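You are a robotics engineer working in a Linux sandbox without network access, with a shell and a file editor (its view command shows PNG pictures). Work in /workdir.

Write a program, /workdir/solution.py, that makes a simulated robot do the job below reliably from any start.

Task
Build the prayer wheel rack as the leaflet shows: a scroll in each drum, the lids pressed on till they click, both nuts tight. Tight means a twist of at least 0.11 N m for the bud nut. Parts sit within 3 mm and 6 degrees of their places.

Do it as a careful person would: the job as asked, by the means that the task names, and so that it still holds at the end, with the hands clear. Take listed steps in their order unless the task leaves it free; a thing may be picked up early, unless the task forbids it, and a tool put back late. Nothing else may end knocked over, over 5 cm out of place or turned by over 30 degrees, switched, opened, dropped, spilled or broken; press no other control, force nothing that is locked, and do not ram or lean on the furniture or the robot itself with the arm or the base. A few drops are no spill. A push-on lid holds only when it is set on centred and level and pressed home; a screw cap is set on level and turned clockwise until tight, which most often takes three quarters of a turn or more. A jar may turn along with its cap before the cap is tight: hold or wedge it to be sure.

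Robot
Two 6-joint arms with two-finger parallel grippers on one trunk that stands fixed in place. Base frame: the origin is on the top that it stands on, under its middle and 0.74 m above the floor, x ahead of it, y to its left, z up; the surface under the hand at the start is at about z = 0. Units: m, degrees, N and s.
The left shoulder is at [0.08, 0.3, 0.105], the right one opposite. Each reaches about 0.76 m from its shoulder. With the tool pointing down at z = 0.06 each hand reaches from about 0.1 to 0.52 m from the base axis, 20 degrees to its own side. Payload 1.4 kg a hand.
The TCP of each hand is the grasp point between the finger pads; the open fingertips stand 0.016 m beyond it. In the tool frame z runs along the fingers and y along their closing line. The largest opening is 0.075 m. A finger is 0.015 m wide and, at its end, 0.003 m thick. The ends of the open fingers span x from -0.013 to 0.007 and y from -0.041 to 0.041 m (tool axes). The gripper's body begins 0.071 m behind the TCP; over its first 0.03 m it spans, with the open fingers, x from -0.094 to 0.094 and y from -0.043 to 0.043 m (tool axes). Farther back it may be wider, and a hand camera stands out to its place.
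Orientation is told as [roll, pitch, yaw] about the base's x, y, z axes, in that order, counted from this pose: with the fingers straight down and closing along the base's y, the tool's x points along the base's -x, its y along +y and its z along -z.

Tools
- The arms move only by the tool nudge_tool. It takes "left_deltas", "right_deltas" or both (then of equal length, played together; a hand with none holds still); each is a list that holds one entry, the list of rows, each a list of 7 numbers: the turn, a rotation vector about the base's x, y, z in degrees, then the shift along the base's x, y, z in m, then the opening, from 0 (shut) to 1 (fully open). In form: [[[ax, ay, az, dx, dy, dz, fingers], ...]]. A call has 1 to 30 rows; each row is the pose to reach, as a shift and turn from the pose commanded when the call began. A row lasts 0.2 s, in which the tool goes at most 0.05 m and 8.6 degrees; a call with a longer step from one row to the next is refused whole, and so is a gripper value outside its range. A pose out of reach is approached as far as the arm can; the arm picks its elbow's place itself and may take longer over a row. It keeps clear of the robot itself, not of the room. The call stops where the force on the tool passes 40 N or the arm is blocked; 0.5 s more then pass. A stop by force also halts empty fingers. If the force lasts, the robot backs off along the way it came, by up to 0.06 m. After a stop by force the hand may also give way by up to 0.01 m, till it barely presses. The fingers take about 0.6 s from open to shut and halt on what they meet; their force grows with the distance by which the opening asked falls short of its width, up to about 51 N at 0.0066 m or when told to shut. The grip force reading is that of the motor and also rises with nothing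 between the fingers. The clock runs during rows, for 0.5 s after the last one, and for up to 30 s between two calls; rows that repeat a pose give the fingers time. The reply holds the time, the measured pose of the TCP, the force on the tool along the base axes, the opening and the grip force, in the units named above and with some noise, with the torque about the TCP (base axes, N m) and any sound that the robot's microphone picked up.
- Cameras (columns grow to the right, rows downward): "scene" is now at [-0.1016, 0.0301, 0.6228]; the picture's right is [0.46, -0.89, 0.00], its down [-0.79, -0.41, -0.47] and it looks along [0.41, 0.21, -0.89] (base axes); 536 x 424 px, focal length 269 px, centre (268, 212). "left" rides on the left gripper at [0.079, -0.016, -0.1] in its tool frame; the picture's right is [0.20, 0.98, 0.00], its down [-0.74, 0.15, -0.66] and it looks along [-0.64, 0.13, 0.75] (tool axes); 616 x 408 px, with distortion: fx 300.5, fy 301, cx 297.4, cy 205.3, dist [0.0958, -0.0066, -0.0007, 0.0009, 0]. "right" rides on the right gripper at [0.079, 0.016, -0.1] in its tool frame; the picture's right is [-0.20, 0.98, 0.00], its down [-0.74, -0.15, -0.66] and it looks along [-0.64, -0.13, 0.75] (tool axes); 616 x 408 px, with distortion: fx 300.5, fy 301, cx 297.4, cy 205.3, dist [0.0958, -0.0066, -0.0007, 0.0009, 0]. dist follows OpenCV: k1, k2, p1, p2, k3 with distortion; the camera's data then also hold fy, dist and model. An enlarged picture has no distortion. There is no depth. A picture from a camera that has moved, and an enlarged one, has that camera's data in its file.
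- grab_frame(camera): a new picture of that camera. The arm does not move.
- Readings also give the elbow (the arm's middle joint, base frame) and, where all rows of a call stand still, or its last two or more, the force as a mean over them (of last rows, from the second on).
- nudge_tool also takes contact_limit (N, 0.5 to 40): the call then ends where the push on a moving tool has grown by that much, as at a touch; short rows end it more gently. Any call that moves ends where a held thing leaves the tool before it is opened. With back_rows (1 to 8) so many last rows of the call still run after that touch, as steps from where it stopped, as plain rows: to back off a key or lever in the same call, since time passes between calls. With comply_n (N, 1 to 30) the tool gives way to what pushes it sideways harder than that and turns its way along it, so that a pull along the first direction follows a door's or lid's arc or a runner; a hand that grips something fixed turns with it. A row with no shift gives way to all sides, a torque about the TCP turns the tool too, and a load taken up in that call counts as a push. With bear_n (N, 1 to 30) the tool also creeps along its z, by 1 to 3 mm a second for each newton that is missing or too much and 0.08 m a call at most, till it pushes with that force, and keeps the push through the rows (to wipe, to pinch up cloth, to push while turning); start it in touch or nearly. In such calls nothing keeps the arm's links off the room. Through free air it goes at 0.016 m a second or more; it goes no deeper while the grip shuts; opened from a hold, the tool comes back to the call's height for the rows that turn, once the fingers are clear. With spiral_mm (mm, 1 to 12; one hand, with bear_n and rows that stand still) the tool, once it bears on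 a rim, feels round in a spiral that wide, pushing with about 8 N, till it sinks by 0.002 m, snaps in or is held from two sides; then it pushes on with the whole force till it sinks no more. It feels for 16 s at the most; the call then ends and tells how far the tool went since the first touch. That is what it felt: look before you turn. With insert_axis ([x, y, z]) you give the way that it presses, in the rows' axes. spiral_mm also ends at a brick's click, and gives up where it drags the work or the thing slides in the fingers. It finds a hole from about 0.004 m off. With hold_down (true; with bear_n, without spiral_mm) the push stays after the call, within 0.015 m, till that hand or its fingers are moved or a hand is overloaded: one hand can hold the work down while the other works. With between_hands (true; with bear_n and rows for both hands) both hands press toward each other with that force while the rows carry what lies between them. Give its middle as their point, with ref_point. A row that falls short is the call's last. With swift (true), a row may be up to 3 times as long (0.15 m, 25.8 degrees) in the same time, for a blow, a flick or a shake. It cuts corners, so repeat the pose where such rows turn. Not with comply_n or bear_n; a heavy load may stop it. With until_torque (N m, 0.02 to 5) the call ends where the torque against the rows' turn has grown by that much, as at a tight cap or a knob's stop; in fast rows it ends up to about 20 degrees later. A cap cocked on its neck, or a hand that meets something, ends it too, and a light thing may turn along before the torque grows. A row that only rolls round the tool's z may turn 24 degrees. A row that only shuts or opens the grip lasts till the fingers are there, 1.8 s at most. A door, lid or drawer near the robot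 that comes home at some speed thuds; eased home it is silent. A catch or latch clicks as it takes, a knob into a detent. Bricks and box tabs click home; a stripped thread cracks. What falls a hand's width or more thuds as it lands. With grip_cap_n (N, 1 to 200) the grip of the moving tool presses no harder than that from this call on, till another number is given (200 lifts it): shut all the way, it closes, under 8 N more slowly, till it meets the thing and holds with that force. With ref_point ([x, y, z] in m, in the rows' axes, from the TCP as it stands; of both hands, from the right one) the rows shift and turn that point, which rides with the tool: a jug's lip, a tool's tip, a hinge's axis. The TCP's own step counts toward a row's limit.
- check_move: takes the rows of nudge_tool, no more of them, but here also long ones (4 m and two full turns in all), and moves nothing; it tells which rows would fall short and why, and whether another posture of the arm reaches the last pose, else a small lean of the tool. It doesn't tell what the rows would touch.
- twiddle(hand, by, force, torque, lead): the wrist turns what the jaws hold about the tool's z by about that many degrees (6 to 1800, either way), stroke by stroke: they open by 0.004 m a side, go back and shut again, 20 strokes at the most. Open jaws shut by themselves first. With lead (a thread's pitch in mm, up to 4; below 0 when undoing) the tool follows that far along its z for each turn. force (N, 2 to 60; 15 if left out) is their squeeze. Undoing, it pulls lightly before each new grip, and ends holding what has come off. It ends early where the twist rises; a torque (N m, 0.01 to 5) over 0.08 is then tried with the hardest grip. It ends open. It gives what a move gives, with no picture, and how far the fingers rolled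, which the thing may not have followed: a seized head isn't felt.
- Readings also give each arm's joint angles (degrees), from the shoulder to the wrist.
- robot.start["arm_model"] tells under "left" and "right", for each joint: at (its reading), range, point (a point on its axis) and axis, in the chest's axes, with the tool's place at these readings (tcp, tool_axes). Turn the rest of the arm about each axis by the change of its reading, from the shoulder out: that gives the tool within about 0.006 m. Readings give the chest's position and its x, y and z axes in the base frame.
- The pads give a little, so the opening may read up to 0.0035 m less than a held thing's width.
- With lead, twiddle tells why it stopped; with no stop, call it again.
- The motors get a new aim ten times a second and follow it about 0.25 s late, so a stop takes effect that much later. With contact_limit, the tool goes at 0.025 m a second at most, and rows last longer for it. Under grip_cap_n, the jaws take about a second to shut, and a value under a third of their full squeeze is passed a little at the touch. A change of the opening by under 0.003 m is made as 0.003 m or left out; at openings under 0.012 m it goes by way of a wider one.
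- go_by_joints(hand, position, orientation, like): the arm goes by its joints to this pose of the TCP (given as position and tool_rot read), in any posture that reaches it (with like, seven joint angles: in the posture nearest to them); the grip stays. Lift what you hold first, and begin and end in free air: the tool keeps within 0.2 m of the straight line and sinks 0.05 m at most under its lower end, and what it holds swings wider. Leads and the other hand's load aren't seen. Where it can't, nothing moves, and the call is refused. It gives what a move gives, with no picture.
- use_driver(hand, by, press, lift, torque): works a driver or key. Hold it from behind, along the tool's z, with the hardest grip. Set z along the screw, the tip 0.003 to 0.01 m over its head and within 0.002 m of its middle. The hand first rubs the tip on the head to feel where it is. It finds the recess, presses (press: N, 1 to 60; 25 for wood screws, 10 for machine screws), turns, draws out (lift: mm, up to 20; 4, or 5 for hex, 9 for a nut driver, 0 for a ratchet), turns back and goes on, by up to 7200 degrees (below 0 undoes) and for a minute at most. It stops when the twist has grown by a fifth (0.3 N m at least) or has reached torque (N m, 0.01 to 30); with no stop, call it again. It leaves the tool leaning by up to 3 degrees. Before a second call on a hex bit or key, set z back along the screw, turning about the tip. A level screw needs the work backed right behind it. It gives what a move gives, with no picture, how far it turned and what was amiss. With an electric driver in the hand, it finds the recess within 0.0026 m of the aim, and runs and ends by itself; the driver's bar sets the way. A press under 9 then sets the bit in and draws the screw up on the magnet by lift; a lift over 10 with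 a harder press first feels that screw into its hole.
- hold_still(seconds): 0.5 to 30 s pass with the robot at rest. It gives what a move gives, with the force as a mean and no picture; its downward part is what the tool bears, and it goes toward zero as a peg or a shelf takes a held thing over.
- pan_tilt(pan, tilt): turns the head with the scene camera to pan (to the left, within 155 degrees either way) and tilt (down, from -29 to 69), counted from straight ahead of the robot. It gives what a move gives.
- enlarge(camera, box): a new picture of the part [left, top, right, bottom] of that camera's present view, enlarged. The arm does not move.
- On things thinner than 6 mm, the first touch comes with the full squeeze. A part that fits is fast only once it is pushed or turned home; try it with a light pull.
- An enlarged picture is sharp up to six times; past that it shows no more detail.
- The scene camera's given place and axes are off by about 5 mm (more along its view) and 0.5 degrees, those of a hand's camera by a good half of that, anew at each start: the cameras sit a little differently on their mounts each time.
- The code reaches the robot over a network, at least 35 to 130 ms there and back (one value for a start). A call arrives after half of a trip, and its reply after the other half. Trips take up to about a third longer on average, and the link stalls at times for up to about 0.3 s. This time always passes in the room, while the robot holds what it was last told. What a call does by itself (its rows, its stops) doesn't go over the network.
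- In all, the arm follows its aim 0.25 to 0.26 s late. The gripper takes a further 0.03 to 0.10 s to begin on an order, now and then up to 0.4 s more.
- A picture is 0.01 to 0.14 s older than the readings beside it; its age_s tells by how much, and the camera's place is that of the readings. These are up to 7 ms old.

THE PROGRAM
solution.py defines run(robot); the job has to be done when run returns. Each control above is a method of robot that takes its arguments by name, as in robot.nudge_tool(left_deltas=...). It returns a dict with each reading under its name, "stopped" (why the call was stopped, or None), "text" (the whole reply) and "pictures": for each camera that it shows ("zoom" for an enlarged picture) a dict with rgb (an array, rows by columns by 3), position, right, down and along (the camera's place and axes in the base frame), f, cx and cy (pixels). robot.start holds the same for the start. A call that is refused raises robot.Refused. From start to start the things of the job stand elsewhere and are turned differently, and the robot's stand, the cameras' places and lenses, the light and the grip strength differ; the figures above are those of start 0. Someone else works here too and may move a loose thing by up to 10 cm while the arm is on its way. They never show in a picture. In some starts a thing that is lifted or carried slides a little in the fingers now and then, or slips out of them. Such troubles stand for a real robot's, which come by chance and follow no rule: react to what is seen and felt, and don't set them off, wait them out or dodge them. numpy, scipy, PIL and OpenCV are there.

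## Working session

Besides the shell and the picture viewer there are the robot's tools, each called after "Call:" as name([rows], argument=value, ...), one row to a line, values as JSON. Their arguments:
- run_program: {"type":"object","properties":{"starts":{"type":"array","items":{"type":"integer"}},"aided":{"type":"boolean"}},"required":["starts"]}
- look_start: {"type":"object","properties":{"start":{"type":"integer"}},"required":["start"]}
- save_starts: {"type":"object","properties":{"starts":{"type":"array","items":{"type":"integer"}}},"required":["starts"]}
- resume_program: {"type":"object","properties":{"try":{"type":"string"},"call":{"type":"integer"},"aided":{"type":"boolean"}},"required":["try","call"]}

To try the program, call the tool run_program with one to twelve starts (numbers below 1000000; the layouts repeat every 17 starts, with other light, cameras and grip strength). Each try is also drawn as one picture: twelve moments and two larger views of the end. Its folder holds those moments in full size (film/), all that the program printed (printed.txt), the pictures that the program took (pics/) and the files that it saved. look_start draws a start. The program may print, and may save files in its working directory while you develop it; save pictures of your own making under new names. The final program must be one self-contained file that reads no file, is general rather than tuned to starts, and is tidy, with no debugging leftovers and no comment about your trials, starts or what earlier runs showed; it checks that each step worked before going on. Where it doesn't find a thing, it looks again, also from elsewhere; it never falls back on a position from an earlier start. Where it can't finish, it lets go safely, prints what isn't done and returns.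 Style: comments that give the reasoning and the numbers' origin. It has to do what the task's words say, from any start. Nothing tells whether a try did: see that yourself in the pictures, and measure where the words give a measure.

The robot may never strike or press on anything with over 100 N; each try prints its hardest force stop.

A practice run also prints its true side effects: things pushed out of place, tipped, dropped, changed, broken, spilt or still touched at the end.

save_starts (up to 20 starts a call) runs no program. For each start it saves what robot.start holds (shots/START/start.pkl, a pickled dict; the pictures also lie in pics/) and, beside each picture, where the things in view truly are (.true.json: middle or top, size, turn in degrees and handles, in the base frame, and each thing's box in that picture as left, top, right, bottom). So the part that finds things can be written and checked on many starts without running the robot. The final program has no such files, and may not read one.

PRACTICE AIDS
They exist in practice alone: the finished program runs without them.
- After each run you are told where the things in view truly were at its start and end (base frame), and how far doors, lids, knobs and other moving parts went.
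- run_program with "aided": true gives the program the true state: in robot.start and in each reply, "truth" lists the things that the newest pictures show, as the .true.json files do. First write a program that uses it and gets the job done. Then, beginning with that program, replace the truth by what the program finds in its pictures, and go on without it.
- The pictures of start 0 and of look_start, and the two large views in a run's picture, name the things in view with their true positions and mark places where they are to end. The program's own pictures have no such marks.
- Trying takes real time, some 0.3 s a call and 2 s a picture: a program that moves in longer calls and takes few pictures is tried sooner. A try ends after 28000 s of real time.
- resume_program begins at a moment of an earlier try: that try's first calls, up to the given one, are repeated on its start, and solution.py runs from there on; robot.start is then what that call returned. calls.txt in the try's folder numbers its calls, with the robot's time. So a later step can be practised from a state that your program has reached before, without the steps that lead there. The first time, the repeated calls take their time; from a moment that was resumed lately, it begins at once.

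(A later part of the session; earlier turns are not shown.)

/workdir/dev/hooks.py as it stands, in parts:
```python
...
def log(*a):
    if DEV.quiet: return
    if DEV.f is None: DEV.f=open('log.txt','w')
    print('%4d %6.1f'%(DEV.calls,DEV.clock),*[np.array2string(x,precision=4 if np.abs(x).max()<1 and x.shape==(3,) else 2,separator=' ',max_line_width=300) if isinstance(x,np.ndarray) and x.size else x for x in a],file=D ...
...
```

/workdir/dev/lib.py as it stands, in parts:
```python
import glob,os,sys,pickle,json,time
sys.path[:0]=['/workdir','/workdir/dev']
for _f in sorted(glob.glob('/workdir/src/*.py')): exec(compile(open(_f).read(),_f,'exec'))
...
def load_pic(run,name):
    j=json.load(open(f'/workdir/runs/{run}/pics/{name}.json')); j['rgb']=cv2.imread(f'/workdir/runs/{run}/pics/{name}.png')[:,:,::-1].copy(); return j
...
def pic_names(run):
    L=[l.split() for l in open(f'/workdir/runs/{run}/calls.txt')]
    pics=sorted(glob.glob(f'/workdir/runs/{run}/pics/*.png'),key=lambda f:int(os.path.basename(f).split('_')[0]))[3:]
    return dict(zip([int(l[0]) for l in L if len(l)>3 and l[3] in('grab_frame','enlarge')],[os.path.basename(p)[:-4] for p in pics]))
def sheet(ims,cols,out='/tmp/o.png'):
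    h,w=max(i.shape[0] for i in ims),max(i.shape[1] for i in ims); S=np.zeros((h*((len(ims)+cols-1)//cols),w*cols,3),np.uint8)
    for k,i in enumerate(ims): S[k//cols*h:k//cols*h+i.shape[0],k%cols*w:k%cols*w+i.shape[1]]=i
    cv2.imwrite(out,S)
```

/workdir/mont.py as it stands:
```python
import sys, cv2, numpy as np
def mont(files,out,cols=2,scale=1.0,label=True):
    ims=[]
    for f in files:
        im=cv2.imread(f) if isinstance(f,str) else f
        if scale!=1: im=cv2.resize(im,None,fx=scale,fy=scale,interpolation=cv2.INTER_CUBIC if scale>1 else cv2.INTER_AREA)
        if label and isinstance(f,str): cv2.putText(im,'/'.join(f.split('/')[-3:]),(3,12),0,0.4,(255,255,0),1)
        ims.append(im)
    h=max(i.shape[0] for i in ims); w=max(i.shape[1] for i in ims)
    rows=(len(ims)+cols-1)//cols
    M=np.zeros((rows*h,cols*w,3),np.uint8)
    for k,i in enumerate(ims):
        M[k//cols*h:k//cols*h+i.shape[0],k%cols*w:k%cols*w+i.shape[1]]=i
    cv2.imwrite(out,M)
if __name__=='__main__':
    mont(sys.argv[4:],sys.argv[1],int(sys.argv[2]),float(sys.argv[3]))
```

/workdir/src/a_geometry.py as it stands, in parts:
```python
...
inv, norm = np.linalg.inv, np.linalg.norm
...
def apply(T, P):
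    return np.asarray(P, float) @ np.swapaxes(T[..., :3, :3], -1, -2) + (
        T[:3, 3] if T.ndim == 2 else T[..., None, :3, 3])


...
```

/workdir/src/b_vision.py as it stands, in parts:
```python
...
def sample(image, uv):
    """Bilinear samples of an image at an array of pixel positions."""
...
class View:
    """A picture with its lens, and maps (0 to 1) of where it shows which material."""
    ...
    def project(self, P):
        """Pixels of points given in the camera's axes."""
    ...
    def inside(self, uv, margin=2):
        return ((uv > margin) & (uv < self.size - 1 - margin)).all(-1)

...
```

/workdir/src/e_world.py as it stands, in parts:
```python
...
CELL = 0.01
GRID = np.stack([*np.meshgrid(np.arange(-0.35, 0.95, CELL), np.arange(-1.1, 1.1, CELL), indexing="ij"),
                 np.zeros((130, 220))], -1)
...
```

View /workdir/runs/028_start168/film.png

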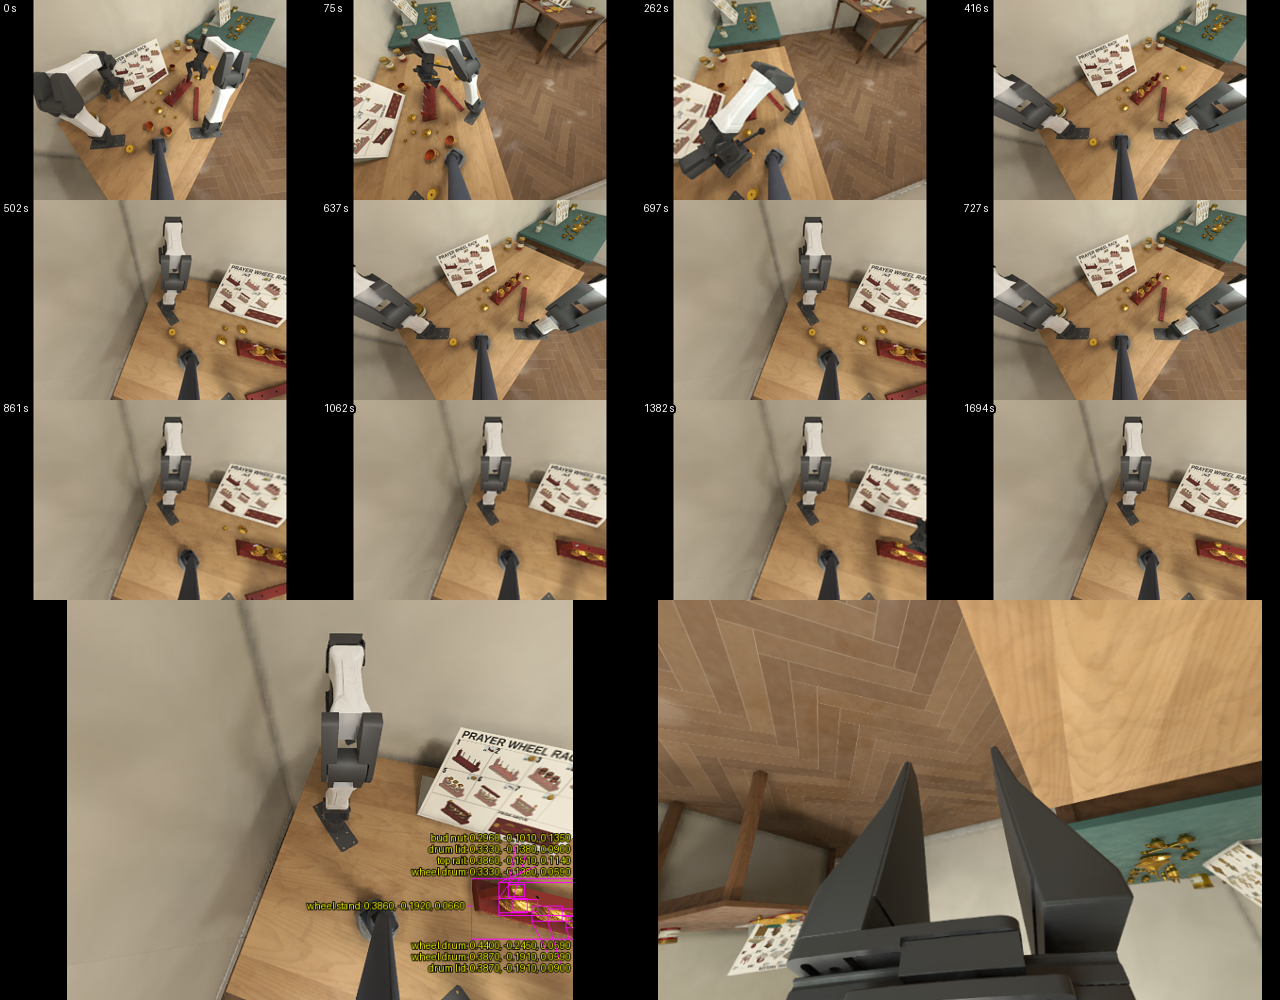

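```bash
cd /workdir; sed -n 553,592p runs/028_start168/log.txt | cut -c1-220; cat > /tmp/m.py <<'E'
import sys; sys.path.insert(0,'/workdir/dev')
from lib import *
ims=[]
for r in sorted(glob.glob('/workdir/runs/028_*')):
    im=cv2.imread(r+'/map.png'); 
    for y in (0.3,-0.3): cv2.circle(im,(int((220-(y+1.1)/CELL)*3),int((130-(0.06+0.35)/CELL)*3)),6,(255,255,255),-1)
    cv2.putText(im,r[-3:],(5,20),0,0.7,(255,255,255),2); ims.append(im)
sheet(ims,3)
E
python /tmp/m.py
```

```text
 452  353.6 CHECKPOINT scroll real 569
 452  353.6 choose scroll -76 take 0.42 give 2.07
 452  353.6 PLAN scroll [ 0.006  0.159 -0.   ] right grasp 6 facing 60 lean 0 cost 2.69 None
 452  353.6 travel left try 0 rows 6 room 0.071 [0.07 0.07] [60.   11.71 72.19 74.1   0.   -0.  ]
 455  357.4 TEXT nudge_tool left joints allow a turn about the tool's z of: [120.0, -120.0] | the left forearm leant on something, up to 7 N | stops so far: 1, the hardest at 40 N | stopped in row 5 (left hand): the forc
 455  357.4 SETBACK the left arm stopped: stopped in row 5 (left hand): the force on the tool passed its limit at 40 N (the readings are from after the stop); the commanded pose is now the measured one 
 456  358.2 TEXT go_by_joints the left forearm leant on something, up to 4 N | stops so far: 1, the hardest at 40 N
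 456  358.2 regained left [ 0.1  0.1 -0.2  0.2 -0.1  0. ]
 456  358.2 travel left try 0 rows 3 room 0.073 [0.08 0.07] [ 60.   -16.38  99.02  75.37   0.    -0.  ]
 459  359.9 follow left miss [ 0.1  -0.22 -0.02  0.23 -0.    0.  ] mm [-1.01 -0.95  0.68] way [-1. -1.  1. -1.  0.  1.] 
 461  361.0 follow right miss [-0.1  -0.48  0.8  -1.13 -0.   -0.  ] mm [ 1.5   0.27 -0.81] way [ 0.  1. -1.  1.  0.  0.] 
 462  361.8 TEXT go_by_joints stops so far: 1, the hardest at 40 N
 462  361.8 regained right [ 0.   0.   0.  -0.1  0.   0. ]
 462  361.8 travel right try 0 rows 19 room 0.043 [0.03 0.08] [-60.   -16.38  99.02  75.37  -0.     0.  ]
 465  366.4 follow right miss [ 0.4  -0.12 -0.82 -0.87 -0.4  -0.1 ] mm [ 3.22 -4.45  5.34] way [-1.  1. -1. -1.  1.  1.] 
 467  366.4 fit stand scene OK share 0.70 n 321 maha 1.4 d [-0.11  0.19 -0.04 -0.15  0.53  0.82] sd [0.5386 0.334  0.6559] f 650 swell -0.11
 477  371.0 fit stand scene OK share 0.72 n 327 maha 0.1 d [-0.02  0.04  0.02 -0.02 -0.02  0.  ] sd [0.4995 0.2419 0.5889] f 755 swell -0.11
 491  377.2 fit stand scene OK share 0.72 n 199 maha 0.5 d [-0.06 -0.03  0.02 -0.08  0.04  0.18] sd [0.6369 0.3201 0.8111] f 210 swell 0.01
 502  377.2 CHECKPOINT scroll real 617
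 502  377.2 choose scroll -76 take 0.41 give 2.07
 502  377.2 PLAN scroll [ 0.006   0.1589 -0.    ] right grasp 6 facing 36 lean 0 cost 4.09 None
 502  377.2 travel left try 0 rows 6 room 0.071 [0.07 0.07] [60.   11.71 72.19 74.1   0.   -0.  ]
 505  385.6 TEXT nudge_tool left joints allow a turn about the tool's z of: [120.0, -120.0] | the left forearm leant on something, up to 51 N | hardest press of base, trunk or arm so far: 48 N | stops so far: 2, the hard
 505  385.6 SETBACK the left arm stopped: stopped in row 6 (left hand): the arm was blocked (forearm on something outside); the commanded pose is now the measured one 
 506  386.4 TEXT go_by_joints hardest press of base, trunk or arm so far: 48 N | stops so far: 2, the hardest at 40 N
 506  386.4 regained left [ 0.   0.1  0.  -0.1  0.   0. ]
 506  386.4 travel left try 0 rows 3 room 0.073 [0.07 0.07] [ 60.   -16.38  99.02  75.37   0.    -0.  ]
 509  388.1 follow left miss [ 0.3   0.28  0.08 -0.17  0.1  -0.1 ] mm [-0.87  1.65 -1.31] way [-1. -1.  1. -1.  1.  1.] 
 510  388.1 fit stand scene OK share 0.73 n 199 maha 0.1 d [-0.04 -0.02  0.01 -0.01 -0.02  0.04] sd [0.6564 0.3217 0.8075] f 210 swell 0.04
 525  394.4 fit stand scene OK share 0.72 n 327 maha 0.3 d [ 0.04  0.05 -0.03  0.07 -0.06  0.  ] sd [0.4507 0.2206 0.5122] f 755 swell -0.16
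 540  400.6 fit stand scene OK share 0.71 n 321 maha 0.2 d [ 0.03  0.01 -0.01  0.06  0.16  0.13] sd [0.3981 0.2505 0.479 ] f 646 swell -0.09
 549  400.6 CHECKPOINT scroll real 663
 549  400.6 choose scroll -76 take 0.41 give 2.07
 549  400.6 PLAN scroll [ 0.0059  0.1589 -0.    ] right grasp 8 facing 120 lean 0 cost 4.24 None
 549  400.6 travel left try 0 rows 6 room 0.071 [0.07 0.07] [60.   11.71 72.19 74.1   0.   -0.  ]
 552  408.1 TEXT nudge_tool left joints allow a turn about the tool's z of: [120.0, -120.0] | the left forearm leant on something, up to 49 N | hardest press of base, trunk or arm so far: 48 N | stops so far: 3, the hard
 552  408.1 SETBACK the left arm stopped: stopped in row 6 (left hand): the arm was blocked (forearm on something outside); the commanded pose is now the measured one 
 553  408.9 TEXT go_by_joints hardest press of base, trunk or arm so far: 48 N | stops so far: 3, the hardest at 40 N
 553  408.9 regained left [ 0.   0.   0.  -0.1  0.   0. ]
 553  408.9 travel left try 0 rows 3 room 0.073 [0.07 0.07] [ 60.   -16.38  99.02  75.37   0.    -0.  ]
```

View /tmp/o.png

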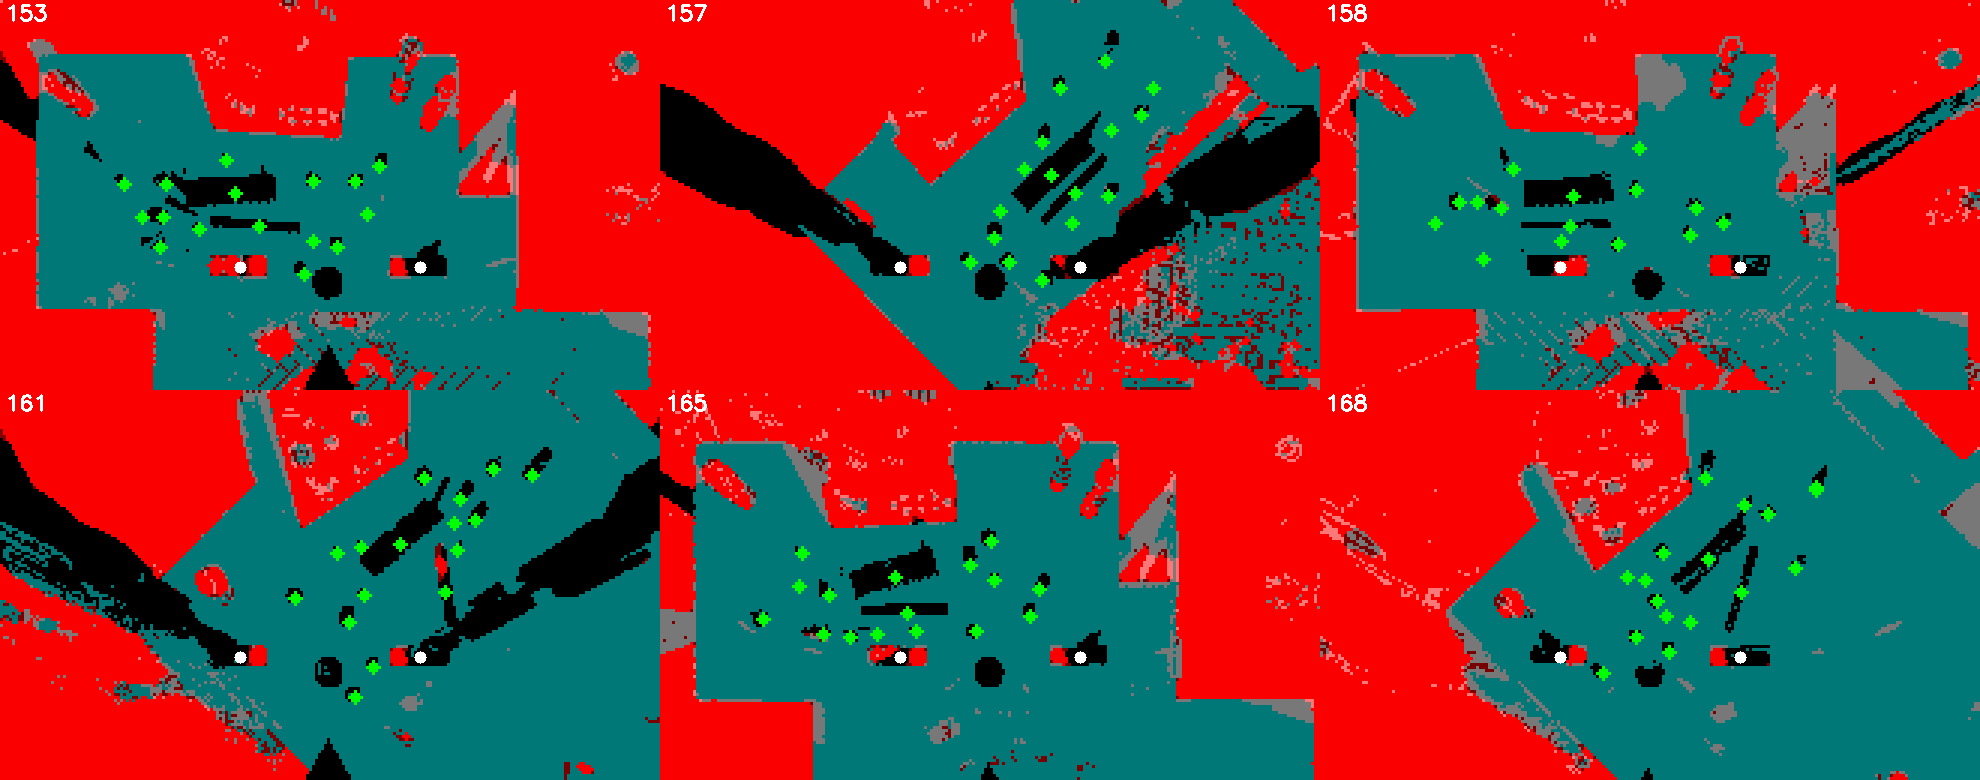

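```bash
cd /workdir; export OMP_NUM_THREADS=1; cat > dev/t74.py <<'E'
from lib import *
ims=[]
runs=[os.path.basename(r) for r in sorted(glob.glob('/workdir/runs/02[2578]_*'))]
for run in runs:
    N=pic_names(run); top=np.zeros(GRID.shape); W=np.full(GRID.shape[:2],np.nan); n=0
    for c in sorted(N):
        if 'scene' not in N[c] or n>=3: continue
        n+=1; v=View(load_pic(run,N[c])); P=apply(inv(v.told),GRID); uv=v.project(P); sh=v.inside(uv)&(P[...,2]>0.05)
        top[sh]=sample(v.rgb,uv)[sh]; W[sh]=sample(v.warmth,uv)[sh]
    t=np.nanmedian(W[45:75,80:140]); 
    a=cv2.resize(top[::-1,::-1,::-1].astype(np.uint8),None,fx=1.2,fy=1.2); b=cv2.applyColorMap((np.clip(np.nan_to_num(W-t+0.7)/0.9,0,1)*255).astype(np.uint8),cv2.COLORMAP_JET)
    im=np.hstack([a,cv2.resize(b[::-1,::-1],None,fx=1.2,fy=1.2)]); cv2.putText(im,run[-3:]+' %.2f'%t,(3,14),0,0.5,(0,255,0),2); ims.append(im)
sheet(ims,4)
E
cd dev; python t74.py
```

```text
(no output)
```

View /tmp/o.png

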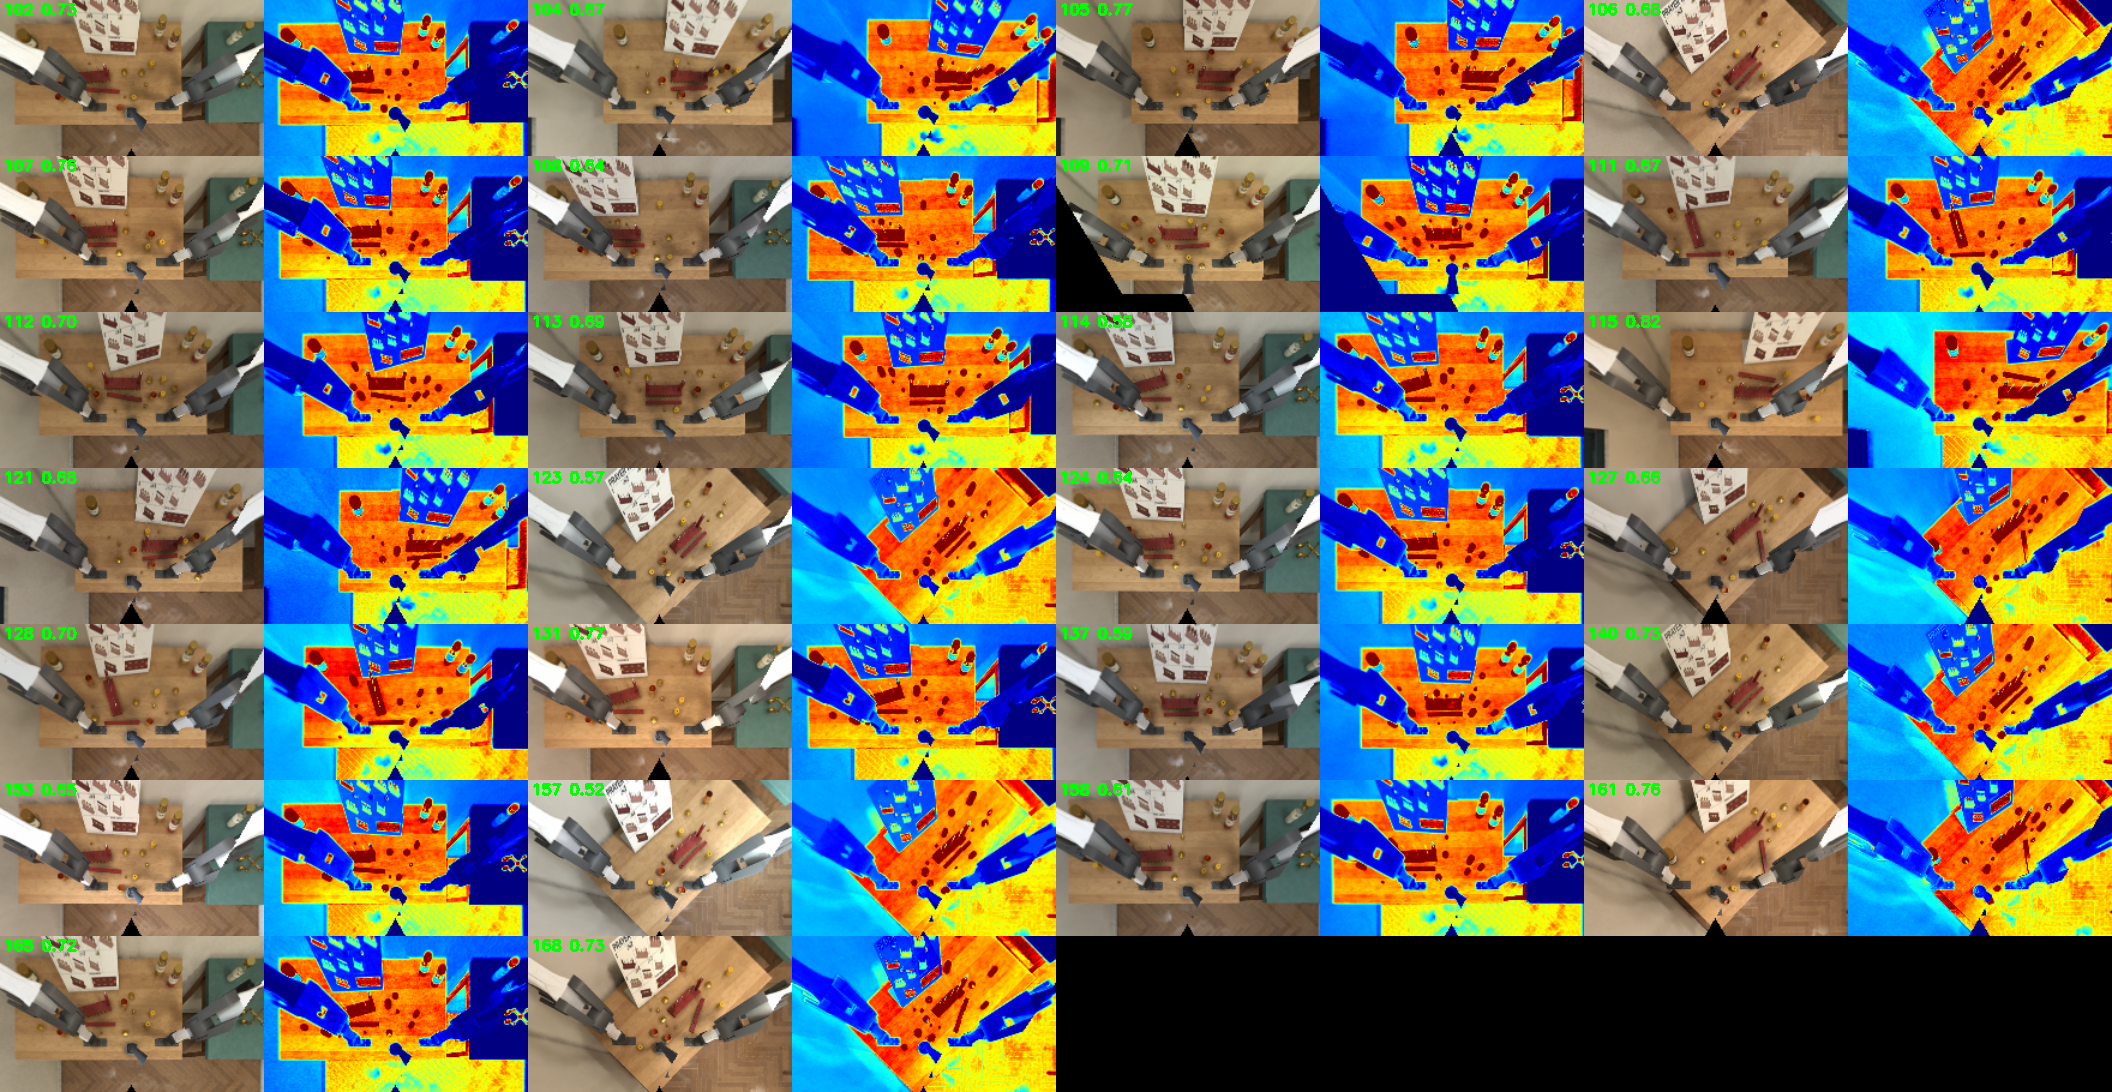

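```bash
cd /workdir; export OMP_NUM_THREADS=1; cat > dev/t75.py <<'E'
from lib import *
runs=[os.path.basename(r) for r in sorted(glob.glob('/workdir/runs/02[2578]_*'))]
def cast(v):
    P=apply(inv(v.told),GRID[45:85,70:150]); uv=v.project(P); sh=v.inside(uv)&(P[...,2]>0.05)&(sample(v.maps['wood'],uv)>0.9)
    L=np.log(sample(v.rgb,uv)[sh]+4); return np.median(-np.diff(L,axis=1),0),sh.sum()
for run in runs:
    out=[]
    N=pic_names(run)
    for c in ('scene','left','right'):
        m,n=cast(View(load_pic(run,'000_'+c))); later=[]
        for k in [k for k in sorted(N) if N[k].endswith(c)][:40:3]:
            a,b=cast(View(load_pic(run,N[k])))
            if b>300: later.append(a)
        out.append('%s n%4d later %s sd %s'%(np.round(m,2),n,np.round(np.median(later,0)-m,2) if later else '',np.round(np.std(later,0),2) if later else ''))
    print(run[-3:],' | '.join(out))
E
cd dev; python t75.py 2>&1 | grep -v -i warn | sed 's/  */ /g' | cut -c1-200; grep -l "leant on" ../runs/02*/log.txt
```

```text
 return _methods._mean(a, axis=axis, dtype=dtype,
 ret = um.true_divide(
102 [0.27 0.44] n2539 later [0. 0.] sd [0. 0.] | [0.25 0.43] n 378 later [-0.01 -0.03] sd [0.01 0.03] | [0.24 0.44] n 404 later [0. 0.01] sd [0. 0.]
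104 [0.24 0.41] n2410 later [-0. 0.] sd [0.01 0. ] | [0.23 0.38] n 399 later [ 0. -0.01] sd [0. 0.01] | [0.21 0.37] n 378 later [-0.01 -0.02] sd [0. 0.01]
105 [0.3 0.45] n2399 later [0. 0.] sd [0. 0.] | [0.27 0.44] n 398 later [ 0. -0.01] sd [0. 0.01] | [0.27 0.43] n 398 later [-0. -0.01] sd [0.01 0.02]
106 [0.28 0.39] n2216 later [-0. 0.] sd [0. 0.] | [0.27 0.4 ] n 616 later [-0.02 -0.04] sd [0.02 0.04] | [0.23 0.35] n 218 later [-0.03 -0.02] sd [0.01 0.02]
107 [0.29 0.45] n2443 later [0. 0.] sd [0. 0.] | [0.27 0.43] n 385 later [-0.01 -0.02] sd [0.01 0.02] | [0.26 0.43] n 429 later [ 0. -0.01] sd [0. 0.01]
108 [0.25 0.36] n2397 later [0. 0.] sd [0. 0.] | [0.24 0.36] n 355 later [-0.01 -0.01] sd [0.02 0.03] | [0.23 0.35] n 409 later [-0. -0.01] sd [0.01 0.02]
109 [0.23 0.45] n2205 later [0. 0.] sd [0. 0.] | [0.23 0.39] n 360 later [0. 0.] sd [0. 0.] | [0.27 0.45] n 393 later [-0. 0.] sd [0. 0.]
111 [0.26 0.4 ] n2356 later [0. 0.] sd [0. 0.] | [0.26 0.37] n 253 later [-0.04 -0.03] sd [0.02 0.01] | [0.19 0.38] n 379 later [ 0.03 -0. ] sd [0.01 0.01]
112 [0.27 0.4 ] n2238 later [0. 0.01] sd [0. 0.] | [0.28 0.41] n 327 later [-0.01 -0.03] sd [0.02 0.03] | [0.25 0.41] n 415 later [ 0. -0.02] sd [0.01 0.02]
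113 [0.26 0.4 ] n2320 later [0.01 0. ] sd [0. 0.] | [0.31 0.41] n 313 later [-0.01 -0.01] sd [0.01 0.02] | [0.31 0.42] n 400 later [-0. -0.01] sd [0. 0.02]
114 [0.21 0.34] n2465 later [0.01 0. ] sd [0. 0.] | [0.19 0.34] n 294 later [-0.02 -0.05] sd [0. 0.] | [0.23 0.36] n 428 later [0.01 0. ] sd [0. 0.]
115 [0.32 0.48] n2543 later [0.01 0.01] sd [0. 0.] | [0.29 0.48] n 403 later [0. 0.01] sd [0. 0.] | [0.25 0.44] n 350 later [-0.01 -0.02] sd [0.01 0.01]
121 [0.27 0.39] n2366 later [0.01 0. ] sd [0. 0.01] | [0.29 0.4 ] n 393 later [-0. -0.01] sd [0. 0.01] | [0.25 0.38] n 373 later [-0.01 -0.02] sd [0.01 0.01]
123 [0.22 0.36] n2207 later [-0. 0.] sd [0. 0.] | [0.27 0.38] n 590 later [-0.01 -0.01] sd [0.01 0.01] | [0.3 0.37] n 223 later [-0.02 -0.03] sd [0.01 0.02]
124 [0.23 0.37] n2457 later [0. 0.01] sd [0. 0.] | [0.22 0.35] n 401 later [-0. -0.01] sd [0.01 0.01] | [0.22 0.37] n 427 later [0. 0.] sd [0. 0.]
127 [0.27 0.39] n2612 later [0. 0.] sd [0. 0.] | [0.28 0.4 ] n 391 later [-0.02 -0.02] sd [0.02 0.03] | [0.27 0.4 ] n 48 later [-0.01 -0.02] sd [0.01 0.02]
128 [0.27 0.41] n2401 later [-0. 0.] sd [0.01 0. ] | [0.36 0.45] n 244 later [-0.03 -0.04] sd [0.01 0.03] | [0.25 0.37] n 378 later [0.02 0.01] sd [0.01 0.02]
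131 [0.3 0.44] n2485 later [0. 0.] sd [0. 0.] | [0.31 0.46] n 303 later [-0.02 -0.01] sd [0.01 0.02] | [0.25 0.42] n 430 later [ 0.01 -0.02] sd [0.01 0.01]
137 [0.24 0.33] n2216 later [-0. 0.] sd [0. 0.] | [0.23 0.34] n 343 later [-0.01 -0.02] sd [0.01 0.01] | [0.2 0.31] n 355 later [-0. -0.03] sd [0.01 0.02]
140 [0.29 0.44] n2208 later [-0. 0.] sd [0. 0.] | [0.29 0.42] n 616 later [-0.04 -0.04] sd [0.02 0.03] | [0.28 0.44] n 232 later [-0.01 -0.03] sd [0.01 0.01]
153 [0.26 0.36] n2505 later [0.01 0.01] sd [0. 0.] | [0.25 0.37] n 377 later [-0.02 -0.03] sd [0.02 0.03] | [0.23 0.37] n 403 later [0.01 0.01] sd [0.01 0. ]
157 [0.2 0.32] n2194 later [-0.01 -0. ] sd [0. 0.] | [0.24 0.35] n 596 later [-0.04 -0.05] sd [0.02 0.02] | [0.21 0.31] n 218 later [-0. -0.] sd [0.01 0.01]
158 [0.24 0.35] n2467 later [0. 0.] sd [0. 0.] | [0.26 0.37] n 404 later [-0.01 -0.01] sd [0.01 0.01] | [0.24 0.35] n 427 later [-0.01 -0.02] sd [0.01 0.02]
161 [0.3 0.45] n2635 later [0. 0.] sd [0. 0.] | [0.33 0.47] n 401 later [-0.01 -0.02] sd [0.01 0.02] | [0.27 0.42] n 50 later [-0. -0.03] sd [0.01 0.01]
165 [0.27 0.43] n2490 later [0. 0.] sd [0. 0.] | [0.28 0.44] n 296 later [-0.01 -0.01] sd [0.01 0.02] | [0.25 0.45] n 433 later [ 0.01 -0.01] sd [0.01 0.01]
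168 [0.29 0.44] n2196 later [-0. 0.] sd [0. 0.] | [0.27 0.41] n 598 later [-0.04 -0.04] sd [0.02 0.02] | [0.27 0.41] n 236 later [-0.01 -0.02] sd [0.01 0.02]
../runs/025_start123/log.txt
../runs/028_start168/log.txt
```

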